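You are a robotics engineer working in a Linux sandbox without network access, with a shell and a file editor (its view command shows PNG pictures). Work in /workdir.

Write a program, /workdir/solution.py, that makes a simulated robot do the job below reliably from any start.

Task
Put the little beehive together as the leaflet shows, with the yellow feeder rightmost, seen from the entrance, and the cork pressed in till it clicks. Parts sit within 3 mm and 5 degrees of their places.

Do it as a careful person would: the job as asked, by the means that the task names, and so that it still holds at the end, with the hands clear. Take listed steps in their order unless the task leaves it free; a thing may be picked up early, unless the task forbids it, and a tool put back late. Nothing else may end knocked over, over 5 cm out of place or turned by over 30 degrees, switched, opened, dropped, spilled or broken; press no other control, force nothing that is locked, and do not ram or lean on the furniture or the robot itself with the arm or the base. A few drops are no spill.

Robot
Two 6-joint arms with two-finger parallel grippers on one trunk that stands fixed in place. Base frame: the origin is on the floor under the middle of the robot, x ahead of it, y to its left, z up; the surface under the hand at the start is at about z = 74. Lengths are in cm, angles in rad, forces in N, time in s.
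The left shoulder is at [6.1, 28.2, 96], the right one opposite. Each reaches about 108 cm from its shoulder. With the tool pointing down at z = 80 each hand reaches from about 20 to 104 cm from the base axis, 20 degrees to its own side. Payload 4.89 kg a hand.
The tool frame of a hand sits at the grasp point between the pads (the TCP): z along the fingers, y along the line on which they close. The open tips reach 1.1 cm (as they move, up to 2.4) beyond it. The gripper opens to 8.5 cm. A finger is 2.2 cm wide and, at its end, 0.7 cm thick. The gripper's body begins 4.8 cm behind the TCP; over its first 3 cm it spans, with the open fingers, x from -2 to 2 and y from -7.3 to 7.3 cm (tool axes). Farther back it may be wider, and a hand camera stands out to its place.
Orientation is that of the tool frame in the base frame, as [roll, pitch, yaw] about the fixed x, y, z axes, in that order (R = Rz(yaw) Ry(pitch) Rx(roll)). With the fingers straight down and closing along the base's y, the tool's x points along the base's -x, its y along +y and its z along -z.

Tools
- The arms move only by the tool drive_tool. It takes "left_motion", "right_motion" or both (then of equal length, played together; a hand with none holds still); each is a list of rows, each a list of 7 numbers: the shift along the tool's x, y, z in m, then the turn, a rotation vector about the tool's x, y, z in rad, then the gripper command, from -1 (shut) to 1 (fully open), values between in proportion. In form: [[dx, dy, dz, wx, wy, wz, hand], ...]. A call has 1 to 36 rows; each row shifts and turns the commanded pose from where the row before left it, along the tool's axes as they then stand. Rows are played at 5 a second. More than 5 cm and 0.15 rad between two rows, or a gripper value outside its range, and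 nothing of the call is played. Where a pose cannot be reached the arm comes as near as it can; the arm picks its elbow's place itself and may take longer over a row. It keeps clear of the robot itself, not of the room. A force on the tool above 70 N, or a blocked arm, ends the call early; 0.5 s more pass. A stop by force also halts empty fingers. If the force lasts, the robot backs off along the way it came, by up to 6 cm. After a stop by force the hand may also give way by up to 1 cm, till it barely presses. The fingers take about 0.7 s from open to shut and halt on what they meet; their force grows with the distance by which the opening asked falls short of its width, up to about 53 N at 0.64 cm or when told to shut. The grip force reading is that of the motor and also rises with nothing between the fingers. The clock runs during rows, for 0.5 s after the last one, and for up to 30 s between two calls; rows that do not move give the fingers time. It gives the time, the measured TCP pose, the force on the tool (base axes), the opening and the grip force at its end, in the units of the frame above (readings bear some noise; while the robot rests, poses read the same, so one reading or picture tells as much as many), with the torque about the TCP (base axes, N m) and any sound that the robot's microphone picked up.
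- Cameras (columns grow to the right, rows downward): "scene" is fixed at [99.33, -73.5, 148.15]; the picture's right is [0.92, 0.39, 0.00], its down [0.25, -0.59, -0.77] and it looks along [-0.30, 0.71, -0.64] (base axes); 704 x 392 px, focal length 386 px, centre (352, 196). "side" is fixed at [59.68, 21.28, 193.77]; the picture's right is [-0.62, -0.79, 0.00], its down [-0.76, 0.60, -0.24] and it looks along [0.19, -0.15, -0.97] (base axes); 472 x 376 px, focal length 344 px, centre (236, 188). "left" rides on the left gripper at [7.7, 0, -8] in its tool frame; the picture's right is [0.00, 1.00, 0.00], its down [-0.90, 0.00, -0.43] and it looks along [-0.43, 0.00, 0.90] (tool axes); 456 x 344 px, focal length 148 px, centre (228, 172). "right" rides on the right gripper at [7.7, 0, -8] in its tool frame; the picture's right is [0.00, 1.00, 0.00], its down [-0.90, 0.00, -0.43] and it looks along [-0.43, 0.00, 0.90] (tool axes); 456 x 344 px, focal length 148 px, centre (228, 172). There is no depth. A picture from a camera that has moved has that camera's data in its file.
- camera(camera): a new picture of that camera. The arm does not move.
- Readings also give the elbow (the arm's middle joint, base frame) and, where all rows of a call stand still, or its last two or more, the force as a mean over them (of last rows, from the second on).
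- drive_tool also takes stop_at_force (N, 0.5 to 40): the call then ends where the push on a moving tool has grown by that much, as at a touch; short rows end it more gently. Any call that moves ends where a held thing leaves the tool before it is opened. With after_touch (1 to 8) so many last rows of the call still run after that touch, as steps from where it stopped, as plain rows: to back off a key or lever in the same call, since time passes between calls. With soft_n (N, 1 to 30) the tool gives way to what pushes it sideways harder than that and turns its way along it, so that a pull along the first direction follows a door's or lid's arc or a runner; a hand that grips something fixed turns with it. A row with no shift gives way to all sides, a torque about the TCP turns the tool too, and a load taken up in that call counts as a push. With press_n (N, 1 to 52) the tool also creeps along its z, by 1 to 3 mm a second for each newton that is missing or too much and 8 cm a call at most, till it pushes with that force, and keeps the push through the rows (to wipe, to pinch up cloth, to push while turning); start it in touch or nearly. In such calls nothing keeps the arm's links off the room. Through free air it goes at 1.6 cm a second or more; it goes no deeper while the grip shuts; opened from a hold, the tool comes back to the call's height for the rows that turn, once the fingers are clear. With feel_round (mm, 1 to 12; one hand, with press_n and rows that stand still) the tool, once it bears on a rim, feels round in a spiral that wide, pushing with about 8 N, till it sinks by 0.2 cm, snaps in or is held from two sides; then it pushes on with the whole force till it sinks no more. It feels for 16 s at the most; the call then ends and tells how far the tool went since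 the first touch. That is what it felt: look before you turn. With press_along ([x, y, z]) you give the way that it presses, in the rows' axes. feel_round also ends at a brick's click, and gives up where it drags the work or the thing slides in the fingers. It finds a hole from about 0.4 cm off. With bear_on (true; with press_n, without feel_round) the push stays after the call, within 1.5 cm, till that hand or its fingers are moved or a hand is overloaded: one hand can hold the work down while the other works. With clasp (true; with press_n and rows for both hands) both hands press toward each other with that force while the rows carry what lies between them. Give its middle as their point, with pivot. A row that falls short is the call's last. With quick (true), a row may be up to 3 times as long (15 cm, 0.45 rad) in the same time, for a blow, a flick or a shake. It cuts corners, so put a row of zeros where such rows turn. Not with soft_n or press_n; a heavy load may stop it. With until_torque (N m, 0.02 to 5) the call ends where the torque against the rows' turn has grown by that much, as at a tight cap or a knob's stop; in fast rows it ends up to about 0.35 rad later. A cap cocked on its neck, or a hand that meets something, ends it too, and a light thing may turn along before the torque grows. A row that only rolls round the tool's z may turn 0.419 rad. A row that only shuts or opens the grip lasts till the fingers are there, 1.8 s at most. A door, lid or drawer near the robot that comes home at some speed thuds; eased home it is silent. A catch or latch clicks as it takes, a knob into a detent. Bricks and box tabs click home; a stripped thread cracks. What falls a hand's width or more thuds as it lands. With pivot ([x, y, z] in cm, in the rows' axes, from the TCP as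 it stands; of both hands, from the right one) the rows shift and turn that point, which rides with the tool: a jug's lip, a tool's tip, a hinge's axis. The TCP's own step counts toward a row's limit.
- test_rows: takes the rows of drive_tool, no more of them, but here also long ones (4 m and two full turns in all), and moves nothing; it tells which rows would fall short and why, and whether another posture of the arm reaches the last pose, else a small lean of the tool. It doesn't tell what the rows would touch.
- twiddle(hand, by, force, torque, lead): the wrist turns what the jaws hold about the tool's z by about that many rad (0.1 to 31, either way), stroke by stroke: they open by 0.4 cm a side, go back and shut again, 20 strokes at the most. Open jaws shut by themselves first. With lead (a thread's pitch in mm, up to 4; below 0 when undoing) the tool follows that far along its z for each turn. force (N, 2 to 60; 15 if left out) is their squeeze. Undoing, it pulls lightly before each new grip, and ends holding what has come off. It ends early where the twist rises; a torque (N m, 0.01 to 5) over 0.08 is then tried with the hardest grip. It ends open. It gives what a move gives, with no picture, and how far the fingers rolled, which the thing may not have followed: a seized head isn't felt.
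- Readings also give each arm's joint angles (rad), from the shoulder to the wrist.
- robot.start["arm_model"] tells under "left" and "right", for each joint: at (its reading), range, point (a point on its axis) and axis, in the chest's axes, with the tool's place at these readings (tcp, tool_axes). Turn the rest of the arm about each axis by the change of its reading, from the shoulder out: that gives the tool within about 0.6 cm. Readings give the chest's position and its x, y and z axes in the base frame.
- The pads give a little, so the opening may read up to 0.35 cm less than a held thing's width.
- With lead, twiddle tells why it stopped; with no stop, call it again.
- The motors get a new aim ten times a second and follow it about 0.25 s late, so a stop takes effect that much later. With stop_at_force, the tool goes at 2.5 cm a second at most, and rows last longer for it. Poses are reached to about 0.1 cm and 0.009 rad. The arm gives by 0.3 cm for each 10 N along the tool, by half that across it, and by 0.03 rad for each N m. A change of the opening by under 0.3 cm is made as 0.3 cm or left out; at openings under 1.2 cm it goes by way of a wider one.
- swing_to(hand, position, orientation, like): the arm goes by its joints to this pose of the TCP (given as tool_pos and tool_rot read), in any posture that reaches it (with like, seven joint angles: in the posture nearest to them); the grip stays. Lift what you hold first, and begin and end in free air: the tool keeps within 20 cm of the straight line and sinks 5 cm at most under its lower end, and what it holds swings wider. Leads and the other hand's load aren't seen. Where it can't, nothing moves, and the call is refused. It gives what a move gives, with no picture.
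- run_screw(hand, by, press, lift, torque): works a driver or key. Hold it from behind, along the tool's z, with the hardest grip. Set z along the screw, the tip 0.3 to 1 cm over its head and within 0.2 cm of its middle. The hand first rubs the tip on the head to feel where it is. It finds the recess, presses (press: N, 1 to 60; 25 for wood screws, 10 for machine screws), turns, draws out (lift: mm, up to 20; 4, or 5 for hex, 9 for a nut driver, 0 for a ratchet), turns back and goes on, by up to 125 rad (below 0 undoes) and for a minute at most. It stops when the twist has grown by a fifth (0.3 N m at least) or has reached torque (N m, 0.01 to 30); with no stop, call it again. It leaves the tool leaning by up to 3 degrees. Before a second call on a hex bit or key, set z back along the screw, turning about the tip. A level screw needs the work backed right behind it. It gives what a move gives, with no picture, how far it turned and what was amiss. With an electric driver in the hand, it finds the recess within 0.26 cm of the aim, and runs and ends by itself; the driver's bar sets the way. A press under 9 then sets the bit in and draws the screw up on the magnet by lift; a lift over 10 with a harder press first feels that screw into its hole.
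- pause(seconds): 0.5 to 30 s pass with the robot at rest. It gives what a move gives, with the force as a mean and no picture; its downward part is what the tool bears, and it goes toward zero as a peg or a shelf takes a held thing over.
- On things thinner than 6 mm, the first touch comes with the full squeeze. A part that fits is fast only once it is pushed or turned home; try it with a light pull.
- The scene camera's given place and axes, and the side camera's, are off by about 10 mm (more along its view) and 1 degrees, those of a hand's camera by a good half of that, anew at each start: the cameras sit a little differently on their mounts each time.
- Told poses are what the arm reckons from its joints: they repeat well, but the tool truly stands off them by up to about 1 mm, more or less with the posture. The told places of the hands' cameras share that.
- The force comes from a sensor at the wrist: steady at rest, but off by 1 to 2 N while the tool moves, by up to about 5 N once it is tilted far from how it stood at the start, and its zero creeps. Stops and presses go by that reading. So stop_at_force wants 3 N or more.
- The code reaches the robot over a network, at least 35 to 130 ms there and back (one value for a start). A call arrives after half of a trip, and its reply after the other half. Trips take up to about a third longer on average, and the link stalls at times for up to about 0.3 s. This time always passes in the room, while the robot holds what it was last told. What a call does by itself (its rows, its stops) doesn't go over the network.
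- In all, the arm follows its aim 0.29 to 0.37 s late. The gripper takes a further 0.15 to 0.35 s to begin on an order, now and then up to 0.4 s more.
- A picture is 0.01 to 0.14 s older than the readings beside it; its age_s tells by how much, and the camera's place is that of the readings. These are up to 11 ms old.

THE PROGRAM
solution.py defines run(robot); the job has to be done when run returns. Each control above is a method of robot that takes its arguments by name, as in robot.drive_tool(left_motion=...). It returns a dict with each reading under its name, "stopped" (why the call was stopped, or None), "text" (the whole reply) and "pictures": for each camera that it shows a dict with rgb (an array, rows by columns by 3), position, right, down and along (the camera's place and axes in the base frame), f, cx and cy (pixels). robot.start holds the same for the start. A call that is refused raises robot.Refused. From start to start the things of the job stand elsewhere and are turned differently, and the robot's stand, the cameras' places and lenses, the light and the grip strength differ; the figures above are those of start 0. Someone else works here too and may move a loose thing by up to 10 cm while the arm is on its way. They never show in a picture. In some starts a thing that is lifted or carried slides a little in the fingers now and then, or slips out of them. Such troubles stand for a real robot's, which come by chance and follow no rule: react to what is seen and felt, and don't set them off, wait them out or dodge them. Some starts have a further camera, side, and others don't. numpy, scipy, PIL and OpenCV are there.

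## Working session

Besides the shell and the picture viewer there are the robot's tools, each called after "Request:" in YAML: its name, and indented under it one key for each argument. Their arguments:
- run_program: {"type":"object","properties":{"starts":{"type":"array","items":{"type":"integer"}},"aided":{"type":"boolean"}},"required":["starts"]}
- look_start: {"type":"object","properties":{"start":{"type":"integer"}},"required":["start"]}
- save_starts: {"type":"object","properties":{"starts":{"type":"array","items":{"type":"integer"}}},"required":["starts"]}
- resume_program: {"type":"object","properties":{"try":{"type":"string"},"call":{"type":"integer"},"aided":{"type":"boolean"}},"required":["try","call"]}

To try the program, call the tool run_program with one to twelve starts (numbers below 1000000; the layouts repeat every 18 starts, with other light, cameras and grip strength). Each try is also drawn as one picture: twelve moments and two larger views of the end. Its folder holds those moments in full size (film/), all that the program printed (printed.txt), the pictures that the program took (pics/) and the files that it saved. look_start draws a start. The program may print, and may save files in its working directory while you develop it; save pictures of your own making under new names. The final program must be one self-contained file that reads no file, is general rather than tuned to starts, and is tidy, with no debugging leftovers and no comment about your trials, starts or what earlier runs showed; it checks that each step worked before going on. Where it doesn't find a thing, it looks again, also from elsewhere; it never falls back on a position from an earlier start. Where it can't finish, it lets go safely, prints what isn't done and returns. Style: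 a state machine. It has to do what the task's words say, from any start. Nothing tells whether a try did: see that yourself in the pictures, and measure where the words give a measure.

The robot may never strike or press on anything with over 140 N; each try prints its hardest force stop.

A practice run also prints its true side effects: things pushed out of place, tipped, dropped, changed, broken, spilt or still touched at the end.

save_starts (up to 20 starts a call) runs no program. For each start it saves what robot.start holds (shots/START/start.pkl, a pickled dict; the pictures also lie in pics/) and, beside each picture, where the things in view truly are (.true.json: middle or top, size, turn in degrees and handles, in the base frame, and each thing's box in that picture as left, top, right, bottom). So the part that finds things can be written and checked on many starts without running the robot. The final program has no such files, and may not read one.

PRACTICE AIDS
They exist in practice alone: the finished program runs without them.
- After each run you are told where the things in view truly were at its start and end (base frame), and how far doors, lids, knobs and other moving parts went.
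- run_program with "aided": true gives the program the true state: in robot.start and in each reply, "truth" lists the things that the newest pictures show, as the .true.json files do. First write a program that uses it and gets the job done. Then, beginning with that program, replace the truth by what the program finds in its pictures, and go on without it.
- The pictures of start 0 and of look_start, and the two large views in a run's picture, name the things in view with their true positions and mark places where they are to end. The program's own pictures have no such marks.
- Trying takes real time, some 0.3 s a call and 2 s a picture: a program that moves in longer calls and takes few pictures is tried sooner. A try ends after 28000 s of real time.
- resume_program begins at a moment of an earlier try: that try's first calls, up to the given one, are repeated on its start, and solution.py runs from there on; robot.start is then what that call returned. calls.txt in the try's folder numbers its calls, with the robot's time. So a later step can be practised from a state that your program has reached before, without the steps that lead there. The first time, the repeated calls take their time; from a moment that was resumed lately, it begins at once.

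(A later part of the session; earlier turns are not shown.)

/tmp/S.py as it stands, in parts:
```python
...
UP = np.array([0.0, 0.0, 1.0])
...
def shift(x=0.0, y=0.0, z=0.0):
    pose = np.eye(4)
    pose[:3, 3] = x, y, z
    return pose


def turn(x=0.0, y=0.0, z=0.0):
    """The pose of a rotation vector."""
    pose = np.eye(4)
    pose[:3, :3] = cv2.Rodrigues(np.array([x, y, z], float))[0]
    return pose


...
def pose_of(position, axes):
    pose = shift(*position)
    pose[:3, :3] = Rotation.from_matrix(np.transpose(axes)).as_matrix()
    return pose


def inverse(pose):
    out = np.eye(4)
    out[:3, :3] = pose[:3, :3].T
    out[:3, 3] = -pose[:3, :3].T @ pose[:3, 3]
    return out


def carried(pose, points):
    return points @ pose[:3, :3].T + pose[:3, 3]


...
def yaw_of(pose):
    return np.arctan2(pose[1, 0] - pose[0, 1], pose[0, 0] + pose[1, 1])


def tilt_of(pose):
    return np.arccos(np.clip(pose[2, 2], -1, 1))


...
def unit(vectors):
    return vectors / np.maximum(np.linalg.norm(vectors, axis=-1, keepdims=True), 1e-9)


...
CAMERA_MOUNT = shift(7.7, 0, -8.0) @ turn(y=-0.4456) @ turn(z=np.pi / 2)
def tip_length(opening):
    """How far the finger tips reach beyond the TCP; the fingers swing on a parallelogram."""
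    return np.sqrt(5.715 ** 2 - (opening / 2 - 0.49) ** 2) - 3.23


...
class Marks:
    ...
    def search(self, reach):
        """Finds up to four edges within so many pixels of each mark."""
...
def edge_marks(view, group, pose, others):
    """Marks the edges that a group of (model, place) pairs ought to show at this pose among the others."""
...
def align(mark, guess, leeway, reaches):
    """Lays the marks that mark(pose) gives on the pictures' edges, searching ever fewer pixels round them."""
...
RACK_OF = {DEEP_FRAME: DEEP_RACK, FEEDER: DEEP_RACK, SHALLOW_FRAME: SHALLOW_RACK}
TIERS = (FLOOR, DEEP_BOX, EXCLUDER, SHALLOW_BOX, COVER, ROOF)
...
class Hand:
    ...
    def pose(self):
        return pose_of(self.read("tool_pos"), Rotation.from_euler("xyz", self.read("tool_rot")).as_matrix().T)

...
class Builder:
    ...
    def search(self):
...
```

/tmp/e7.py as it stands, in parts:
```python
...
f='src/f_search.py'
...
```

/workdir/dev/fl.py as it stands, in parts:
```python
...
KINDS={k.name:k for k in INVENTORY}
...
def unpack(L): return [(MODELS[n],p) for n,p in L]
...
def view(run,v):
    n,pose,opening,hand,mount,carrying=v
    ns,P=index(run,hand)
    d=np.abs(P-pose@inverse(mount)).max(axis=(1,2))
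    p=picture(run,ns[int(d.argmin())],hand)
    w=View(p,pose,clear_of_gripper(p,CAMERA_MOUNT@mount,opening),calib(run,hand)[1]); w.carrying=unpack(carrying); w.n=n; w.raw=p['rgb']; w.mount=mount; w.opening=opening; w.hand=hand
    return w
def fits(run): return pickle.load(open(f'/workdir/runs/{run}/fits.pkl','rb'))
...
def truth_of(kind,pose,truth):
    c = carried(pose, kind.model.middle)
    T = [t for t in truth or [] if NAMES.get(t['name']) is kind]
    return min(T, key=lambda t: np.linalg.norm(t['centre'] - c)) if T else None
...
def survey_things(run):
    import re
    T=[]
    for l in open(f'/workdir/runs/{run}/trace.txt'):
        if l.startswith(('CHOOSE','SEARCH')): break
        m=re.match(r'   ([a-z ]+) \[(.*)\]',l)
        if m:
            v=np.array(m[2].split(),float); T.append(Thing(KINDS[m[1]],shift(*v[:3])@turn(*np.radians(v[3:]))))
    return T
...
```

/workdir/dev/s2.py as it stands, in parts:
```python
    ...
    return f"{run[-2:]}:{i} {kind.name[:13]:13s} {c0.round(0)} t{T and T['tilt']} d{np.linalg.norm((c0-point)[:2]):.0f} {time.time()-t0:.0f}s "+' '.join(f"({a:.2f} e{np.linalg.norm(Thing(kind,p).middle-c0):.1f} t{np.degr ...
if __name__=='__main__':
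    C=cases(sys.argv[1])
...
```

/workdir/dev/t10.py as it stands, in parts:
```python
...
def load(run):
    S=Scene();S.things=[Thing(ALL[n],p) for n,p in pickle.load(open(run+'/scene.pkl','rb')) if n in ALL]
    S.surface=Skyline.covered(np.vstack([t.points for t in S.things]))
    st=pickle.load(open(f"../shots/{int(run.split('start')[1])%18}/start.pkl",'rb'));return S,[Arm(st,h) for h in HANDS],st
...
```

```bash
cd /workdir && sed -n 1,213p src/e_parts.py
```

```text
# ---------------------------------------------------------------------------------------- parts
# A part's frame has its origin in the middle of its underside and x along the hive's long side.
# The entrance looks toward -y, so that +x is to the right for one who stands before it.

TABLE_HEIGHT = 74.0
TABLE = (Model(green=[box(30, 150, -100, 100, -3, 0)]), shift(z=TABLE_HEIGHT))
SPIGOT = 0.55           # how deep a tier sits in the collar of the one below
SLOTS = np.array([-1.5, -0.5, 0.5, 1.5])
SLOT_PITCH, RACK_PITCH = 3.5, 4.3
LUG_DEPTH = 0.8         # from a box's rim down to the tops of its frames


def wall(*outline):
    return ring(7.6, 5.8, outline)


def collar(height):
    return wall((0.58, height - SPIGOT), (1.2, height - SPIGOT), (1.2, height), (0.81, height))


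def lining(height):
    return wall((0, 0), (0.58, 0), (0.58, height - SPIGOT), (0, height - SPIGOT))


def cladding(height):
    return wall((0.58, 0.5), (1.2, 0.5), (1.2, height - SPIGOT), (0.58, height - SPIGOT)) + collar(height)


def notched_rails(pitch, end, bottom, ledge):
    """Two rails along x, each with five teeth between which four frames hang."""
    solids = mirrored(box(-end, end, 5.1, 5.8, bottom, ledge), y=True)
    for middle in pitch * np.arange(-2, 3):
        corners = np.array([(sign * (pitch / 2 - notch) + middle, z) for sign in (-1, 1)
                            for notch, z in ((0.92, ledge), (1.48, ledge + 1.02))])
        corners[np.abs(corners[:, 0]) > 2 * pitch, 0] = np.sign(middle) * end
        solids += mirrored(prism(corners, 1, 5.1, 5.8), y=True)
    return solids


def floor_model():
    solids = [box(-7.6, 7.6, -5.8, 5.8, 0, 1.2), box(-3.6, 3.6, -7, -5.8, 0, 1.2), box(-5, 5, -10, -7, 0, 1.2)]
    for front, *rest in (wall((0, 0), (1.2, 0), (1.2, 3.8 - SPIGOT), (0, 3.8 - SPIGOT)), collar(3.8)):
        solids += rest + mirrored(np.maximum(front, [3.6, -np.inf, -np.inf]), x=True)
    for y in (-7.45, -5.7):
        solids += mirrored(box(2.05, 3.6, y, y + 0.35, 1.2, 1.8), x=True)
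    return Model(cedar=solids)


def box_model(height, paint):
    return Model(pine=lining(height) + notched_rails(SLOT_PITCH, 7.6, height - 3, height - 2),
                 **{paint: cladding(height)})


def frame_model(height, paint, comb):
    bars = [box(-0.9, 0.9, -5.7, 5.7, height - 1.2, height), box(-0.9, 0.9, -4.7, 4.7, 0, 0.4)]
    bars += mirrored(box(-0.9, 0.9, 4.3, 4.7, 0.4, height - 1.2), y=True)
    return Model(**{paint: bars, comb: [box(-0.77, 0.77, -4.3, 4.3, 0.4, height - 1.2)]})


def feeder_model():
    trough, rim = (ring(0.65, 4.4, [(0, low), (0.25, low), (0.25, high), (0, high)])
                   for low, high in ((0, 9.7), (9.7, 9.8)))
    return Model(ochre=trough + [box(-0.65, 0.65, -4.4, 4.4, 0, 0.4)],
                 yellow=rim + mirrored(box(-0.9, 0.9, 4.65, 5.7, 8.6, 9.8), y=True))


def cover_model():
    circle = np.array([(np.cos(angle), np.sin(angle)) for angle in np.arange(17) * np.pi / 8])
    rim = circle / np.abs(circle).max(axis=1, keepdims=True) * [7.6, 5.8]
    plate = [prism(np.vstack([1.1 * circle[k:k + 2], rim[k:k + 2]]), 2, 0.3, 1.0) for k in range(16)]
    return Model(cedar=plate, pine=lining(3.0), mint=cladding(3.0))


def roof_model():
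    slope = prism([(0, 3.71), (0.86, 3.71), (9.6, 1.29), (9.55, 0.97), (0, 3.39)], 1, -7.6, 7.6)
    return Model(slate=mirrored(slope, x=True), cedar=[box(-0.88, 0.88, -7.55, 7.55, 3.7, 5.4)],
                 white=[prism([(-8.8, 0.5), (8.8, 0.5), (8.8, 1.15), (0, 3.39), (-8.8, 1.15)], 1, -7, 7)],
                 pine=[box(-8.18, 8.18, -6.38, 6.38, 0, 0.5)])


def rack_model(ledge, **frames):
    solids = [box(-8.77, 8.77, -6.38, 6.38, 0, 0.8)] + notched_rails(RACK_PITCH, 8.77, 0.8, ledge)
    solids += mirrored(box(-8.77, 8.77, 5.8, 6.38, 0.8, ledge + 0.57), y=True)
    painted = {"cedar": solids}
    for part, (half, low, high) in {"bar": (5.7, ledge, ledge + 1.2), "comb": (4.7, 1.6, ledge)}.items():
        if part in frames:
            painted.setdefault(frames[part], []).extend(box(x - 0.9, x + 0.9, -half, half, low, high)
                                                        for x in RACK_PITCH * SLOTS)
    return Model(**painted)


@dataclasses.dataclass(eq=False)
class Pinch:
    """A place where the fingers can take a part."""
    tips: np.ndarray    # the pose between their tips: they close along its x, and its z points toward the wrist
    width: float
    openings: tuple     # for going down over it, the preferred one first
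    drawback: float = 0.0
    leans: tuple = tuple(np.radians(np.arange(-50, 51, 10)))    # about the line on which they close


def turning_pinches(height, pinches):
    """These pinches at a slant, from above and from below: they give a fallen part a quarter turn."""
    return [Pinch(flip @ pinch.tips, pinch.width, pinch.openings, 2.0, (-np.pi / 4, np.pi / 4))
            for pinch in pinches for flip in (np.eye(4), shift(z=height) @ turn(x=np.pi))]


def wall_pinches(height, depth, long_wall=1.2):
    ends = [Pinch(shift(side * 8.2, y, height - depth), 1.2, (3.0, 2.0), abs(y) / 5)
            for side in (-1, 1) for y in (-3.3, 0, 3.3)]
    return ends + [Pinch(upright(x, side * (7 - long_wall / 2), height - depth, np.pi / 2), long_wall,
                         (long_wall + 1.8, long_wall + 0.8), abs(x) / 5 + 0.7 * (long_wall - 1.2))
                   for side in (-1, 1) for x in (-3.5, 0, 3.5)]


def box_pinches(height):
    return wall_pinches(height, 2.9, long_wall=1.9) + turning_pinches(height, wall_pinches(height, 1.7))


def frame_pinches(height):
    """By the top bar; and for a frame that lies flat, by a lug or, if it is low enough, from top to bottom."""
    bar = [Pinch(shift(0, y, height - depth), 1.8, (3.4, 2.8, 2.2), abs(y) / 5 + 1.5 - depth)
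           for depth in (1.5, 1.0) for y in (-3.6, 3.6, -1.8, 1.8, 0)]
    flat = []
    for face, end in itertools.product((-1, 1), repeat=2):
        on_table = shift(-0.8 * face) @ turn(y=face * np.pi / 2)
        flat += [Pinch(shift(0, end * (4.92 + 1.1 * np.cos(lean)), height - 0.6) @ on_table @ shift(z=1.1 * np.sin(lean))
                       @ turn(x=-end * lean), 1.2, (3.0, 2.2), 4 + 2 * lean, (0,)) for lean in (0.3, 0.45, 0.6)]
        if height < FULL_OPENING - 1.5:
            flat.append(Pinch(shift(0, end * 2.5, height / 2) @ on_table, height, (height + 1.6, height + 0.8), 0, (-0.8, 0.8)))
    return bar + turning_pinches(height, bar[:2]) + flat


def block_pinches():
    ends = [Pinch(shift(0, y, 0.15), 7.0, (8.4,)) for y in (-0.35, 0.35)]
    return [Pinch(upright(x, 0, 0.75 - abs(x) / 7, np.pi / 2), 1.2, (3.0, 2.0), abs(x) / 2)
            for x in (-2.6, 0, 2.6)] + turning_pinches(1.95, ends)


def cork_pinches():
    headings = [turn(z=angle) for angle in np.arange(8) * np.pi / 8]
    aside = [Pinch(heading @ shift(0, y, 0.15), 3.0, (5.0, 4.0)) for heading in headings for y in (-0.5, 0.5)]
    return [Pinch(heading @ shift(z=1.1), 3.0, (5.0, 4.0), leans=Pinch.leans[2:-2])
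            for heading in headings] + turning_pinches(2.1, aside)


@dataclasses.dataclass(eq=False)
class Kind:
    name: str
    model: Model
    pinches: list = ()
    symmetry: int = 2       # in how many ways, turned about the vertical, it looks the same
    levels: tuple = (0.0,)  # how far above the table it may stand or hang
    loaded: Model = None    # how a rack looks with its frames

    @property
    def looks(self):
        return [self.model] + [self.loaded] * bool(self.loaded)


FRAME_LEVELS = (0.0, 0.8, 1.6)
FLOOR = Kind("floor", floor_model(), [pinch for pinch in wall_pinches(3.8, 2.2) if pinch.tips[1, 3] > -6], symmetry=1)
BLOCK = Kind("entrance block", Model(red=[box(-3.5, 3.5, -0.6, 0.6, 0.7, 1.95)]
                                     + mirrored(box(1.2, 3.5, -0.6, 0.6, 0, 0.7), x=True)), block_pinches())
DEEP_BOX = Kind("deep box", box_model(11.6, "blue"), box_pinches(11.6))
DEEP_FRAME = Kind("deep frame", frame_model(9.8, "cedar", "brood"), frame_pinches(9.8), levels=FRAME_LEVELS)
FEEDER = Kind("feeder", feeder_model(), frame_pinches(9.8), levels=FRAME_LEVELS)
EXCLUDER = Kind("queen excluder", Model(pine=lining(3.0) + cladding(3.0), wire=[box(-7.6, 7.6, -5.8, 5.8, 0.2, 0.58)]),
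                wall_pinches(3.0, 2.0))
SHALLOW_BOX = Kind("shallow box", box_model(8.4, "white"), box_pinches(8.4))
SHALLOW_FRAME = Kind("shallow frame", frame_model(6.6, "pine", "honey"), frame_pinches(6.6), levels=FRAME_LEVELS)
COVER = Kind("inner cover", cover_model(), wall_pinches(3.0, 1.7))
CORK = Kind("cork", Model(pine=[lathe((1.38, 2.1), (1.5, 1.98), (1.5, 0.95)), lathe((1.06, 0.95), (0.97, 0))]),
            cork_pinches(), symmetry=16)
ROOF = Kind("roof", roof_model(), [Pinch(shift(0, y, 3.9), 1.8, (3.6,), abs(y) / 4) for y in (-3, 0, 3)])
DEEP_RACK = Kind("deep rack", rack_model(10.2), loaded=rack_model(10.2, bar="cedar", comb="brood"))
SHALLOW_RACK = Kind("shallow rack", rack_model(7.0), loaded=rack_model(7.0, bar="pine", comb="honey"))
RACK_OF = {DEEP_FRAME: DEEP_RACK, FEEDER: DEEP_RACK, SHALLOW_FRAME: SHALLOW_RACK}
TIERS = (FLOOR, DEEP_BOX, EXCLUDER, SHALLOW_BOX, COVER, ROOF)
INVENTORY = {ROOF: 1, DEEP_BOX: 1, SHALLOW_BOX: 1, EXCLUDER: 1, COVER: 1, FLOOR: 1, DEEP_RACK: 1,
             SHALLOW_RACK: 1, DEEP_FRAME: 3, FEEDER: 1, SHALLOW_FRAME: 4, BLOCK: 1, CORK: 1}


@functools.cache
def rests(kind):
    """How a part lies on the plane z = 0: upright, on each of its four sides, and upside down."""
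    points, poses = kind.model.points, [np.eye(4)]
    faces = ConvexHull(points - kind.model.middle).equations
    for down in ((1, 0, 0), (-1, 0, 0), (0, 1, 0), (0, -1, 0), UP):
        normal = faces[np.argmin(faces[:, :3] @ down / faces[:, 3]), :3]
        pose = turn(*Rotation.align_vectors(-UP, normal)[0].as_rotvec()) @ shift(*-kind.model.middle)
        poses.append(shift(z=-carried(pose, points)[:, 2].min()) @ pose)
    return poses


def hive_steps():
    """The leaflet's steps after the floor: each part's kind and its place in the floor's frame."""
    steps, level = [(BLOCK, shift(0, -6.4, 1.2))], 3.8 - SPIGOT
    for tier, frames in ((DEEP_BOX, [DEEP_FRAME] * 3 + [FEEDER]), (EXCLUDER, []),
                         (SHALLOW_BOX, [SHALLOW_FRAME] * 4), (COVER, []), (ROOF, [])):
        top = level + tier.model.high[2]
        steps.append((tier, shift(z=level)))
        steps += [(frame, shift(x, 0, top - LUG_DEPTH - frame.model.high[2]))
                  for frame, x in zip(frames, SLOT_PITCH * SLOTS)]
        if tier is COVER:
            steps.append((CORK, shift(z=level + 0.05)))
        level = top - SPIGOT
    return steps


STEPS = hive_steps()
```

```bash
cd /workdir/dev && cat > hs.py <<'EOF'
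"""in-hand sequences of debug runs"""
from fl import *
import re
def sequences(run):
    F=fits(run); seqs=[]; n=0; state=None; cur=None; by={}
    for a,b in zip(F,F[1:]):
        if a['reaches']==(3,2) and len(a['group'])==1 and len(a['views'])==1 and b['n']==a['n'] and abs((a['guess']-b['guess'])[2,3]-0.5)<0.02: by.setdefault(a['n'],a)
    seen=set()
    for l in open(f'/workdir/runs/{run}/trace.txt'):
        m=re.match(r'([A-Z_]+) #(\d+)',l)
        if m: state=m[1]
        m=re.match(r'== (.*) at .* lean (\d+) cant (\d+)',l)
        if m: cur=dict(run=run,kind=KINDS[m[1]],lean=int(m[2]),cant=int(m[3]),looks=[],line=l); seqs.append(cur)
        m=re.search(r'fit #(\d+)',l)
        if m and int(m[1]) in by and int(m[1]) not in seen and cur:
            seen.add(int(m[1])); f=by[int(m[1])]; v=f['views'][0]
            tool=v[1]@inverse(v[4])@inverse(CAMERA_MOUNT)
            cur['looks'].append(dict(f=f,state=state,tool=tool,n=f['n']))
    seqs=[s for s in seqs if s['looks']]
    for s in seqs:
        s['hold']=inverse(s['looks'][0]['tool'])@s['looks'][0]['f']['guess']
        for k in s['looks']:
            p=k['tool']@s['hold']; t=truth_of(s['kind'],p,k['f']['truth'])
            k['err']=k['tilt']=None
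            if t and np.linalg.norm(t['centre']-carried(p,s['kind'].model.middle))<4:
                k['err']=(t['centre']-carried(p,s['kind'].model.middle))@turn(z=yaw_of(p))[:3,:3]; k['tilt']=t['tilt']-np.degrees(tilt_of(p))
    return seqs
RUNS=sorted(os.path.basename(os.path.dirname(f)) for pre in ('012','013','025','026','027','028','029','03') for f in glob.glob(f'/workdir/runs/{pre}*/fits.pkl'))
if __name__=='__main__':
    N=0; L=0
    for run in RUNS:
        for s in sequences(run):
            N+=1; L+=len(s['looks']); ok=[k for k in s['looks'] if k['err'] is not None][:5]
            if any(np.abs(k['err']).max()>0.33 or abs(k['tilt'])>2.2 for k in ok):
                off=carried(s['hold'],s['kind'].model.middle)[0]
                print(run[:3],run[9:],s['kind'].name[:9],f"l{s['lean']} c{s['cant']} off{off:.1f} #{ok[0]['n']}",' '.join(f"{k['state'][0]}({k['err'][0]:.1f} {k['err'][1]:.1f} {k['err'][2]:.1f} {k['tilt']:.0f})" for k in ok).replace('-0.0','0').replace('0.0','0').replace('0.','.'))
    print(N,L)
EOF
export OMP_NUM_THREADS=1 OPENBLAS_NUM_THREADS=1; python3 hs.py
```

```text
013 48 shallow f l30 c0 off1.1 #331 G(-.1 .1 .2 1) C(-.1 .1 .2 0) S(-.1 .1 .2 0) S(-.2 .1 .2 0) S(-.2 .2 .2 3)
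013 49 deep fram l10 c0 off0.7 #118 G(0 0 -.5 -0) C(-.1 .1 -.6 -0) S(0 .1 -.5 -0) S(-.1 .1 -.5 -0) S(-.1 0 -.6 -0)
013 49 inner cov l30 c0 off-2.8 #354 G(-.3 0 -.1 0) C(-.3 0 -.1 1) S(-.4 0 -.2 -0) S(-.3 0 -.1 1)
013 50 deep box l0 c0 off-0.0 #90 G(0 0 -.1 -0) C(.1 -.1 -.9 1) S(.1 0 -.9 1) S(0 0 -.8 -1)
013 50 queen exc l0 c0 off-0.0 #218 G(0 0 0 -0) C(-.1 0 -.3 -0) S(0 0 -.3 1) S(-.1 0 -.3 -1)
013 51 shallow f l20 c0 off0.9 #265 G(0 .1 .2 -0) C(-.1 .1 .2 1) S(0 0 .3 -0) S(0 .1 .2 1) S(-.1 .2 .3 4)
013 52 shallow f l20 c11 off0.7 #327 G(-.2 -.1 0 -5) C(-.2 -.1 0 5) S(-.2 -.1 0 5) S(-.1 -.2 .1 5) S(-.1 -.2 .1 3)
013 55 shallow f l20 c22 off0.8 #337 G(.2 .2 -.4 -4) S(.3 .3 -.3 5)
013 57 shallow f l10 c11 off0.3 #350 G(-.3 -.1 0 -6) C(-.4 0 0 6) S(-.4 0 0 6) S(-.4 0 0 5) S(-.3 0 0 3)
025 61 feeder l10 c0 off0.7 #184 S(0 0 -.4 1)
025 61 shallow f l30 c0 off-1.8 #273 G(.1 .4 0 -0)
025 61 shallow f l30 c0 off-1.7 #294 G(.2 .4 .1 1) C(.1 .5 .2 2) S(.1 .5 .1 2) S(.1 .4 .1 1) S(.2 .5 .1 1)
025 63 deep fram l10 c0 off0.5 #145 G(0 -.4 .2 3) C(0 -.3 .3 3) S(0 -.3 .2 3) S(0 -.3 .2 4) S(.1 -.3 .2 4)
026 73 shallow f l20 c22 off0.9 #329 G(.1 0 -.3 -2) C(.2 .2 -.2 2) S(.1 .1 -.2 2) S(.2 .1 -.2 3) S(.2 .1 -.2 3)
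026 75 shallow f l20 c22 off1.0 #331 G(-.3 0 -.3 -7) C(-.3 -.1 -.1 7) S(-.3 0 -.1 7) S(-.3 -.1 -.1 7) S(0 0 -.1 0)
026 77 feeder l0 c0 off-0.0 #208 G(0 .1 0 -0) C(-.1 0 0 1) S(-.1 -.1 -.4 -0) S(-.1 0 -.5 -0) S(-.1 0 -.4 -0)
026 77 inner cov l20 c0 off0.1 #399 G(0 0 0 -0) C(0 0 -.9 4) S(0 0 -1.0 3) S(0 0 -.5 -0)
026 79 deep fram l10 c0 off0.7 #78 G(0 0 -.1 -0) C(.1 0 -.6 1) S(.2 0 -.6 1) S(.1 0 -.6 1) S(.1 .4 -.5 5)
026 79 feeder l10 c0 off0.7 #176 G(0 0 0 -0) C(.1 -.2 -.6 1) S(.1 -.1 -.6 1) S(.1 -.1 -.6 1) S(.1 .3 -.5 4)
026 79 shallow f l30 c0 off-0.1 #255 G(0 .1 0 -1) C(.1 0 .1 -0) S(.1 .1 0 1) S(.1 0 0 -0) S(.1 .2 0 4)
026 79 shallow f l20 c0 off-1.1 #325 G(0 -.4 -.5 6) C(-.1 -.5 -.6 8) S(0 -.5 -.6 8) S(-.1 -.5 -.6 8) S(.1 -.4 -.5 8)
026 81 shallow f l20 c11 off0.8 #323 G(-.2 -.1 0 -4) C(-.1 0 .1 4) S(-.2 0 0 4) S(-.2 -.1 .1 4) S(-.1 0 .1 3)
026 82 deep fram l10 c0 off0.5 #104 G(0 .1 0 -0) C(0 0 0 -0) S(0 0 -.4 1) S(0 0 -.3 -0) S(-.1 0 -.3 -0)
026 82 queen exc l0 c0 off-0.1 #201 G(0 0 -.1 -0) C(0 0 -.1 -0) S(0 0 -1.0 2) S(0 0 -.8 -1)
026 82 shallow f l10 c0 off0.4 #301 G(.1 .1 -.4 1) C(.1 0 -.5 1) S(0 -.1 -.5 1) S(.1 0 -.5 1) S(.1 -.1 -.5 1)
026 82 shallow f l10 c0 off0.5 #328 G(0 .1 0 -0) C(0 -.1 0 -0) S(.1 0 0 -0) S(0 0 -.5 -0) S(.1 0 -.5 -0)
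026 83 deep box l0 c0 off0.0 #96 G(0 0 0 -0) C(.1 0 -.6 0) S(.1 0 -.6 -0) S(.1 0 -.5 -0)
026 83 deep fram l10 c0 off0.7 #147 G(0 0 -.1 -0) C(0 0 -.1 1) S(.1 0 -.5 -0) S(.1 0 -.4 -0) S(.1 0 -.5 -0)
026 83 shallow f l10 c0 off0.5 #275 G(-.1 0 0 1) C(0 .2 -.7 3) S(0 .1 -.7 3) S(0 .2 -.7 3) S(0 0 -.6 -0)
026 83 shallow f l10 c0 off-1.4 #389 G(-.1 0 0 -0) C(0 .3 -.7 8) S(-.1 .3 -.7 8) S(-.1 .4 -.7 8) S(-.1 .3 -.6 8)
026 83 shallow f l20 c22 off-2.6 #516 G(-.3 .2 -.2 -3) C(-.4 0 -.2 2) S(-.4 -.1 -.1 4) S(-.2 .1 0 5) S(-.1 .2 .3 8)
026 83 cork l10 c0 off0.2 #675 P(-.3 -.1 .2 7) S(-.2 -.1 .3 6)
476 2285
```

```bash
cd /workdir/dev && cat > h1.py <<'EOF'
from hs import *
import multiprocessing as mp
def pivot_of(tool,width):
    across=tool[:3,1]; up=unit(UP-across*across[2])
    return pose_of(carried(tool,np.array([0,0,tip_length(width)-0.7])),[across,np.cross(up,across),up])
def hyp(v,kind,pose,pivot,others,drop,leeway,reaches):
    group=[(kind.model,inverse(pivot)@pose)]
    r=align(lambda p:[edge_marks(v,group,p,others)],pivot@shift(z=-drop),leeway,reaches)
    return dict(match=r.match,extent=r.extent,pose=r.pose@group[0][1],move=six(inverse(pivot)@r.pose))
def work(run):
    out=[]
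    for s in sequences(run):
        kind=s['kind']
        for i,k in enumerate(s['looks'][:4]):
            if k['err'] is None: continue
            v=view(run,k['f']['views'][0]); v.carrying=[]; others=unpack(k['f']['others']); pose=k['tool']@s['hold']; pv=pivot_of(k['tool'],v.opening)
            g=np.array((0.1,0.1,0.1,0.01,0.01,0.01) if kind in TIERS else (0.02,0.02,0.03,0.002,0.002,0.003))
            H=dict(firm=hyp(v,kind,pose,pv,others,0,g,(3,2)),
                   slid=hyp(v,kind,pose,pv,others,0.5,(*g[:2],0.5,*g[3:]),(12,5,2)),
                   turn=hyp(v,kind,pose,pv,others,0.4,(*g[:2],0.45,0.14 if kind not in TIERS else 0.06,*g[4:]),(12,5,2)))
            if kind in RACK_OF: H['all']=hyp(v,kind,pose,pv,others,0.3,(0.04,0.06,0.5,0.14,0.13,0.02),(12,5,2))
            t=truth_of(kind,pose,k['f']['truth'])
            for h in H.values():
                p=h['pose']; h['err']=(t['centre']-carried(p,kind.model.middle))@turn(z=yaw_of(p))[:3,:3]; h['tilt']=t['tilt']-np.degrees(tilt_of(p))
            out.append(dict(run=run,n=k['n'],i=i,kind=kind.name,cant=s['cant'],state=k['state'],err=k['err'],tilt=k['tilt'],H=H,lever=(carried(inverse(pv)@pose,kind.model.middle))[1],first=s['looks'][0]['n']))
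    return out
if __name__=='__main__':
    with mp.Pool(2) as P: R=sum(P.map(work,RUNS,1),[])
    pickle.dump(R,open('/tmp/h1.pkl','wb')); print(len(R))
EOF
export OMP_NUM_THREADS=1 OPENBLAS_NUM_THREADS=1; time python3 h1.py
```

```text
1728
real	2m13.077s
user	3m56.751s
sys	0m14.019s
```

```bash
cd /workdir/dev && cat > h2.py <<'EOF'
import pickle,numpy as np
np.set_printoptions(precision=1, suppress=True, linewidth=200)
R=pickle.load(open('/tmp/h1.pkl','rb'))
def bad(e,t): return np.abs(e).max()>0.33 or abs(t)>2.5
f=lambda a:' '.join(f'{x:.1f}' for x in a).replace('-0.0','0').replace('0.0','0').replace('0.','.')
print('truly moved:')
for r in R:
    if bad(r['err'],r['tilt']) and r['i']<3:
        H=r['H']
        print(r['run'][9:],r['n'],r['kind'][:9],r['state'][0],f"c{r['cant']} lv{r['lever']:.1f} true({f(r['err'])} {r['tilt']:.0f}) F{H['firm']['match']:.2f}",*[f"{k[0]}{H[k]['match']:.2f}({f(H[k]['err'])} {H[k]['tilt']:.0f})" for k in H if k!='firm'])
EOF
python3 h2.py
```

```text
truly moved:
49 118 deep fram G c0 lv-0.1 true(0 0 -.5 -0) F0.23 s0.53(0 0 0 -0) t0.53(0 0 0 -0) a0.49(-.6 .1 0 -8)
49 121 deep fram C c0 lv-0.1 true(-.1 .1 -.6 -0) F0.26 s0.60(-.1 .1 0 -0) t0.60(-.1 .1 0 -0) a0.59(-.1 .1 0 -0)
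49 123 deep fram S c0 lv-0.0 true(0 .1 -.5 -0) F0.22 s0.57(0 .1 .1 -0) t0.57(0 .1 0 -0) a0.57(.1 0 .1 -2)
49 356 inner cov C c0 lv-3.8 true(-.3 0 -.1 1) F0.57 s0.58(0 0 0 1) t0.58(0 0 0 1)
49 358 inner cov S c0 lv-3.8 true(-.4 0 -.2 -0) F0.54 s0.55(-.2 0 -.1 -0) t0.55(-.2 0 -.1 -0)
50 92 deep box C c0 lv-0.1 true(.1 -.1 -.9 1) F0.55 s0.79(0 -.1 0 0) t0.79(0 -.1 -.1 0)
50 95 deep box S c0 lv-0.0 true(.1 0 -.9 1) F0.57 s0.75(0 0 0 0) t0.75(0 0 0 0)
52 327 shallow f G c11 lv-0.4 true(-.2 -.1 0 -5) F0.28 s0.47(-.3 -.1 .2 -5) t0.49(-.3 -.1 .3 -5) a0.74(0 -.2 .2 -0)
52 329 shallow f C c11 lv-0.4 true(-.2 -.1 0 5) F0.33 s0.46(-.2 -.1 .2 5) t0.46(-.2 -.1 .2 5) a0.74(0 -.1 .1 2)
52 331 shallow f S c11 lv-0.4 true(-.2 -.1 0 5) F0.32 s0.42(-.2 -.1 .2 5) t0.42(-.2 -.2 .1 4) a0.83(.1 -.1 .1 0)
55 337 shallow f G c22 lv-0.3 true(.2 .2 -.4 -4) F0.11 s0.49(.5 .2 .2 -4) t0.54(.5 .2 .3 -4) a0.70(.2 .3 .1 -0)
55 339 shallow f S c22 lv-0.3 true(.3 .3 -.3 5) F0.21 s0.63(.3 .3 .2 5) t0.67(.3 .2 .4 4) a0.80(.1 .3 .1 1)
57 350 shallow f G c11 lv-0.2 true(-.3 -.1 0 -6) F0.75 s0.76(-.3 -.1 0 -6) t0.76(-.3 -.1 0 -6) a0.90(0 -.1 0 -1)
57 352 shallow f C c11 lv-0.2 true(-.4 0 0 6) F0.75 s0.76(-.4 0 .1 6) t0.76(-.4 0 .1 6) a0.93(-.2 -.1 0 2)
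57 354 shallow f S c11 lv-0.2 true(-.4 0 0 6) F0.70 s0.70(-.4 0 .1 6) t0.71(-.4 0 .1 5) a0.88(-.1 -.1 0 -0)
61 184 feeder S c0 lv-0.1 true(0 0 -.4 1) F0.40 s0.60(0 0 0 1) t0.60(0 0 0 1) a0.62(-.1 0 0 -0)
61 273 shallow f G c0 lv-4.0 true(.1 .4 0 -0) F0.57 s0.62(.1 .4 .1 -0) t0.60(.1 .7 .5 -6) a0.64(.1 .8 .5 -7)
61 294 shallow f G c0 lv-3.9 true(.2 .4 .1 1) F0.47 s0.62(.2 .4 .3 1) t0.64(.2 .8 .6 -6) a0.65(.2 .8 .7 -6)
61 296 shallow f C c0 lv-3.9 true(.1 .5 .2 2) F0.53 s0.56(.1 .5 .1 2) t0.58(.1 .3 .4 -0) a0.61(.2 .3 .4 -1)
61 298 shallow f S c0 lv-3.9 true(.1 .5 .1 2) F0.62 s0.74(.2 .5 0 2) t0.60(.1 .9 .6 -4) a0.74(.3 .5 0 0)
63 145 deep fram G c0 lv-0.2 true(0 -.4 .2 3) F0.55 s0.55(0 -.4 .3 3) t0.55(0 -.7 .7 -1) a0.73(-.1 -.1 0 -0)
63 147 deep fram C c0 lv-0.2 true(0 -.3 .3 3) F0.61 s0.61(0 -.3 .3 3) t0.73(0 -.1 0 -0) a0.81(0 .1 0 -1)
63 149 deep fram S c0 lv-0.2 true(0 -.3 .2 3) F0.55 s0.55(0 -.3 .2 3) t0.51(0 -.5 .5 0) a0.54(-.3 -.5 .5 -3)
75 331 shallow f G c22 lv-0.2 true(-.3 0 -.3 -7) F0.10 s0.26(-.5 0 0 -7) t0.26(-.5 -.1 0 -7) a0.55(-.1 .1 -.1 -1)
75 333 shallow f C c22 lv-0.1 true(-.3 -.1 -.1 7) F0.29 s0.57(-.4 -.1 .2 7) t0.58(-.4 -.1 .2 7) a0.80(0 0 .1 1)
75 335 shallow f S c22 lv-0.1 true(-.3 0 -.1 7) F0.20 s0.53(-.3 0 .3 6) t0.53(-.3 0 .3 6) a0.82(.1 0 .1 0)
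77 212 feeder S c0 lv-0.0 true(-.1 -.1 -.4 -0) F0.56 s0.65(-.1 -.1 0 -0) t0.65(-.1 -.1 .1 -0) a0.68(-.7 -.1 0 -7)
77 402 inner cov C c0 lv-0.2 true(0 0 -.9 4) F0.32 s0.58(0 -.1 -.5 2) t0.58(0 -.1 -.5 2)
77 404 inner cov S c0 lv-0.2 true(0 0 -1.0 3) F0.33 s0.45(-.2 -.1 -.7 1) t0.48(-.2 -.1 -.7 1)
79 80 deep fram C c0 lv-0.1 true(.1 0 -.6 1) F0.11 s0.35(.1 0 0 1) t0.43(.1 .4 .4 -4) a0.42(.4 .5 .4 -6)
79 82 deep fram S c0 lv-0.1 true(.2 0 -.6 1) F0.30 s0.40(.1 0 -.1 1) t0.43(.1 .1 -.1 -0) a0.54(.6 .2 -.2 -4)
79 178 feeder C c0 lv-0.1 true(.1 -.2 -.6 1) F0.44 s0.62(.1 -.2 0 1) t0.65(.1 -.1 -.1 0) a0.69(0 -.1 0 -1)
79 180 feeder S c0 lv-0.1 true(.1 -.1 -.6 1) F0.34 s0.59(.1 -.1 .1 1) t0.61(.1 -.1 0 0) a0.68(-.1 -.1 0 -1)
79 325 shallow f G c0 lv-2.2 true(0 -.4 -.5 6) F0.44 s0.44(0 -.4 .4 6) t0.66(0 -.1 .1 1) a0.66(0 0 .1 0)
79 327 shallow f C c0 lv-2.1 true(-.1 -.5 -.6 8) F0.37 s0.47(-.1 -.5 .4 8) t0.70(-.1 -.1 .1 -1) a0.74(-.1 -.1 0 -0)
79 330 shallow f S c0 lv-2.1 true(0 -.5 -.6 8) F0.37 s0.58(0 -.5 .4 8) t0.76(0 -.1 .2 -0) a0.75(0 0 0 1)
81 323 shallow f G c11 lv-0.3 true(-.2 -.1 0 -4) F0.64 s0.64(-.2 -.1 0 -4) t0.66(-.2 -.1 0 -4) a0.77(0 .2 -.5 -4)
81 325 shallow f C c11 lv-0.3 true(-.1 0 .1 4) F0.56 s0.57(-.2 0 .1 4) t0.61(-.2 -.1 .2 4) a0.75(0 -.1 .1 1)
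81 327 shallow f S c11 lv-0.3 true(-.2 0 0 4) F0.57 s0.58(-.2 0 0 4) t0.61(-.2 -.1 .1 3) a0.77(-.1 -.1 0 1)
82 108 deep fram S c0 lv-0.2 true(0 0 -.4 1) F0.35 s0.50(0 0 0 1) t0.49(0 .1 0 0) a0.53(.2 .5 .5 -6)
82 206 queen exc S c0 lv-0.1 true(0 0 -1.0 2) F0.49 s0.55(-.1 0 -.3 2) t0.55(-.1 0 -.3 2)
82 301 shallow f G c0 lv-0.1 true(.1 .1 -.4 1) F0.30 s0.66(.1 .1 .1 1) t0.73(.1 .1 .1 -0) a0.73(.1 .1 .1 -1)
82 304 shallow f C c0 lv-0.1 true(.1 0 -.5 1) F0.33 s0.73(.1 0 .1 1) t0.73(.1 0 .1 0) a0.77(.2 0 .1 -1)
82 306 shallow f S c0 lv-0.1 true(0 -.1 -.5 1) F0.40 s0.78(0 -.1 0 1) t0.80(0 -.1 0 0) a0.81(0 -.1 0 0)
83 99 deep box C c0 lv-0.0 true(.1 0 -.6 0) F0.57 s0.75(0 0 0 -0) t0.75(0 0 0 -0)
83 102 deep box S c0 lv0.0 true(.1 0 -.6 -0) F0.54 s0.74(0 0 -.1 -0) t0.74(0 0 -.1 -0)
83 151 deep fram S c0 lv-0.1 true(.1 0 -.5 -0) F0.37 s0.54(.1 0 -.2 -0) t0.56(.1 .1 -.1 -0) a0.59(.4 .1 -.1 -4)
83 277 shallow f C c0 lv-0.1 true(0 .2 -.7 3) F0.46 s0.65(0 .2 -.4 3) t0.76(0 0 -.1 -0) a0.77(0 0 -.1 -0)
83 279 shallow f S c0 lv-0.1 true(0 .1 -.7 3) F0.49 s0.72(0 .2 -.4 3) t0.83(0 -.1 -.1 -1) a0.82(0 -.1 -.1 -1)
83 391 shallow f C c0 lv-1.9 true(0 .3 -.7 8) F0.37 s0.41(0 .3 .2 8) t0.68(0 -.1 -.2 -0) a0.77(.1 -.1 -.1 -0)
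83 393 shallow f S c0 lv-1.9 true(-.1 .3 -.7 8) F0.42 s0.48(-.1 .3 .2 8) t0.74(-.1 0 -.1 -0) a0.77(0 0 -.1 -0)
83 516 shallow f G c22 lv-3.9 true(-.3 .2 -.2 -3) F0.35 s0.45(-.3 .2 .1 -3) t0.44(-.3 .2 .1 -3) a0.56(-.2 .1 .3 -1)
83 519 shallow f C c22 lv-3.9 true(-.4 0 -.2 2) F0.37 s0.55(-.4 -.1 .1 2) t0.58(-.4 -.1 0 2) a0.87(-.1 -.1 0 -1)
83 521 shallow f S c22 lv-3.9 true(-.4 -.1 -.1 4) F0.38 s0.64(-.4 -.1 .2 4) t0.68(-.4 0 .3 3) a0.64(-.2 -.1 0 1)
83 675 cork P c0 lv0.0 true(-.3 -.1 .2 7) F0.28 s0.28(-.3 -.1 .1 7) t0.32(-.3 -.1 .1 5)
83 678 cork S c0 lv0.0 true(-.2 -.1 .3 6) F0.39 s0.37(-.2 -.1 .1 6) t0.44(-.3 -.1 .2 3)
```

```bash
cd /workdir/dev && cat > h3.py <<'EOF'
import pickle,numpy as np,collections
R=pickle.load(open('/tmp/h1.pkl','rb'))
def bad(e,t): return np.abs(e).max()>0.33 or abs(t)>2.5
f=lambda a:' '.join(f'{x:.1f}' for x in a).replace('-0.0','0').replace('0.0','0').replace('0.','.')
for r in R:
    if not bad(r['err'],r['tilt']):
        H=r['H']; out=[]
        for k in ['slid','turn']+['all']*(r['cant']>0 and 'all' in H):
            if bad(H[k]['err'],H[k]['tilt']) and H[k]['match']>H['firm']['match']+0.06: out.append(f"{k[0]}{H[k]['match']:.2f}({f(H[k]['err'])} {H[k]['tilt']:.0f})")
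        if out: print(r['run'][9:],r['n'],r['kind'][:9],r['state'][0],r['i'],f"c{r['cant']} lv{r['lever']:.1f} true({f(r['err'])} {r['tilt']:.0f}) F{H['firm']['match']:.2f} s{H['slid']['match']:.2f}",*out)
by=collections.defaultdict(list)
for r in R:
    if not bad(r['err'],r['tilt']): by[r['kind']].append((r['H']['firm']['match'],max(h['match'] for h in r['H'].values()),r['H']['firm']['extent']))
for k,v in by.items():
    v=np.array(v); print(k,len(v),'firm',np.percentile(v[:,0],[0,2,10,50]).round(2),'best',np.percentile(v[:,1],[0,2,10]).round(2),'extent',np.percentile(v[:,2],[0,10,50]).round())
EOF
python3 h3.py
```

```text
48 73 cork S 1 c0 lv-0.2 true(.1 0 -.1 1) F0.63 s0.67 t0.79(.2 -.1 -.3 -4)
48 301 shallow f S 3 c0 lv-2.1 true(-.1 0 -.1 1) F0.56 s0.65 s0.65(-.1 0 1.1 1) t0.75(-.1 .2 .5 -4)
48 331 shallow f G 0 c0 lv-0.4 true(-.1 .1 .2 1) F0.64 s0.64 t0.71(-.2 0 .3 0)
48 335 shallow f S 2 c0 lv-0.3 true(-.1 .1 .2 0) F0.65 s0.64 t0.73(-.2 0 .4 -1)
49 55 entrance  S 3 c0 lv0.2 true(-.1 0 0 -0) F0.49 s0.51 t0.64(-.1 .1 -.1 -3)
49 379 cork C 1 c0 lv-0.1 true(0 .1 0 -0) F0.44 s0.59 t0.74(.1 .1 -.2 -4)
49 381 cork P 2 c0 lv-0.1 true(0 0 .1 -0) F0.51 s0.65 t0.76(0 .1 -.2 -4)
50 31 cork S 1 c0 lv-0.0 true(0 0 .1 -0) F0.63 s0.68 t0.76(0 0 -.1 -6)
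50 147 deep fram S 3 c0 lv0.0 true(0 0 -.1 1) F0.52 s0.63 s0.63(0 0 .9 1) t0.64(0 .1 .9 1)
50 423 cork P 2 c0 lv0.1 true(-.1 -.1 .1 -0) F0.54 s0.57 t0.65(-.1 -.2 .1 -6)
54 253 shallow f G 0 c0 lv-0.3 true(0 0 0 1) F0.55 s0.55 t0.64(0 .3 -.4 -4)
55 102 deep fram S 2 c0 lv0.1 true(0 .1 -.1 -0) F0.51 s0.55 t0.71(0 .3 .6 -4)
55 105 deep fram S 3 c0 lv0.0 true(0 .1 -.1 1) F0.42 s0.46 t0.57(0 .5 .5 -3)
55 128 deep fram S 2 c0 lv-0.0 true(-.1 .1 0 1) F0.37 s0.37 t0.46(-.1 .5 .8 -5)
55 154 deep fram S 2 c0 lv0.0 true(-.1 0 -.1 1) F0.44 s0.45 t0.53(-.1 .4 .8 -5)
57 177 deep fram S 2 c0 lv-0.1 true(.1 -.1 -.1 -0) F0.47 s0.50 t0.54(0 -.7 .7 -8)
57 405 cork C 1 c0 lv-0.0 true(.2 -.1 0 1) F0.59 s0.68 t0.77(.3 -.1 -.3 -5)
57 407 cork P 2 c0 lv-0.0 true(.1 -.1 0 -0) F0.53 s0.65 t0.76(.2 -.2 -.3 -4)
58 49 cork G 0 c0 lv-0.2 true(.1 .1 0 -0) F0.48 s0.51 t0.69(.1 .1 -.2 -5)
58 51 cork S 1 c0 lv-0.2 true(.1 .1 0 -0) F0.29 s0.48 t0.49(0 0 -.2 -4)
58 317 shallow f S 3 c0 lv0.1 true(0 0 .2 -0) F0.63 s0.62 t0.69(0 .2 .4 -4)
58 343 shallow f S 3 c0 lv-0.0 true(0 0 0 -0) F0.62 s0.57 t0.68(0 .2 .3 -4)
58 427 cork C 1 c0 lv-0.3 true(.3 -.1 0 -0) F0.51 s0.60 t0.67(.4 -.1 -.2 -5)
58 429 cork P 2 c0 lv-0.3 true(.2 -.1 0 -0) F0.56 s0.68 t0.77(.3 -.1 -.2 -3)
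59 69 entrance  S 2 c22 lv0.5 true(-.1 0 .2 1) F0.62 s0.70 t0.82(-.1 -.1 -.1 -3)
59 170 deep fram S 2 c0 lv0.1 true(0 0 .1 -0) F0.77 s0.78 t0.84(0 -.3 .4 -5)
61 436 shallow f C 1 c0 lv-3.2 true(-.1 0 .1 -0) F0.71 s0.76 t0.80(-.1 -.1 .5 -1)
61 438 shallow f S 2 c0 lv-3.2 true(-.1 0 0 -0) F0.62 s0.71 s0.71(-.1 0 .3 -0) t0.69(-.1 -.1 .4 -1)
64 39 entrance  S 3 c0 lv-0.0 true(-.1 .1 0 -0) F0.48 s0.60 t0.56(-.1 .1 -.2 -4)
66 56 cork S 1 c0 lv-0.2 true(0 .1 0 -0) F0.61 s0.62 t0.70(.1 0 -.2 -4)
72 125 deep fram S 3 c0 lv0.0 true(0 -.1 .1 -0) F0.63 s0.62 t0.70(0 .2 .4 -4)
72 286 shallow f G 0 c0 lv-0.4 true(0 -.1 .1 -0) F0.51 s0.51 t0.61(0 .2 -.5 -6)
72 503 cork G 0 c0 lv-0.2 true(-.2 0 .1 -0) F0.47 s0.48 t0.57(-.1 .1 0 -3)
72 506 cork C 1 c0 lv-0.2 true(-.2 0 .1 1) F0.53 s0.55 t0.70(-.1 0 0 -3)
72 508 cork P 2 c0 lv-0.2 true(-.2 0 .1 -0) F0.64 s0.65 t0.75(-.1 0 0 -3)
73 611 cork C 1 c0 lv-0.1 true(.1 0 -.2 -0) F0.52 s0.51 t0.61(.2 0 -.4 -3)
75 394 cork C 1 c0 lv-0.2 true(0 -.1 .1 -0) F0.61 s0.63 t0.77(0 0 -.1 -5)
75 396 cork P 2 c0 lv-0.2 true(0 0 .1 -0) F0.61 s0.63 t0.78(0 .1 -.1 -5)
76 52 cork G 0 c0 lv-0.3 true(-.1 0 0 -0) F0.69 s0.68 t0.75(-.1 0 0 -3)
76 415 cork C 1 c0 lv-0.1 true(0 0 0 1) F0.63 s0.64 t0.81(.1 .1 -.2 -4)
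77 520 cork G 0 c0 lv-0.1 true(.1 .2 -.1 2) F0.29 s0.32 t0.43(.2 0 -.2 5)
78 126 deep fram S 2 c0 lv-0.2 true(.1 -.1 -.1 -0) F0.49 s0.51 t0.56(.1 -.7 .8 -7)
78 167 deep fram S 2 c0 lv-0.2 true(.1 -.1 0 -0) F0.47 s0.47 t0.54(.1 -.6 .8 -7)
83 650 cork C 1 c0 lv-0.0 true(0 -.1 -.2 1) F0.59 s0.58 t0.73(.1 -.1 -.3 -5)
83 652 cork P 2 c0 lv-0.0 true(0 -.1 -.1 1) F0.63 s0.63 t0.72(0 -.1 -.3 -4)
entrance block 147 firm [0.36 0.48 0.67 0.86] best [0.47 0.58 0.71] extent [ 32.  54. 107.]
cork 101 firm [0.25 0.27 0.47 0.66] best [0.29 0.33 0.54] extent [ 93. 121. 141.]
deep box 126 firm [0.61 0.63 0.64 0.74] best [0.62 0.63 0.66] extent [ 921. 1443. 1786.]
deep frame 345 firm [0.37 0.45 0.52 0.67] best [0.39 0.5  0.57] extent [ 60. 126. 186.]
feeder 101 firm [0.5  0.54 0.59 0.66] best [0.55 0.59 0.63] extent [253. 369. 504.]
queen excluder 100 firm [0.46 0.5  0.6  0.66] best [0.5  0.52 0.61] extent [1317. 1401. 1660.]
shallow box 100 firm [0.49 0.51 0.54 0.62] best [0.49 0.51 0.54] extent [1084. 1241. 1557.]
shallow frame 369 firm [0.29 0.49 0.6  0.76] best [0.42 0.57 0.65] extent [ 33. 118. 169.]
inner cover 124 firm [0.5  0.56 0.6  0.69] best [0.5  0.59 0.62] extent [ 888. 1145. 1824.]
roof 100 firm [0.64 0.66 0.72 0.81] best [0.65 0.66 0.72] extent [449. 617. 730.]
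floor 36 firm [0.65 0.66 0.68 0.7 ] best [0.65 0.66 0.68] extent [1310. 1510. 1706.]
```

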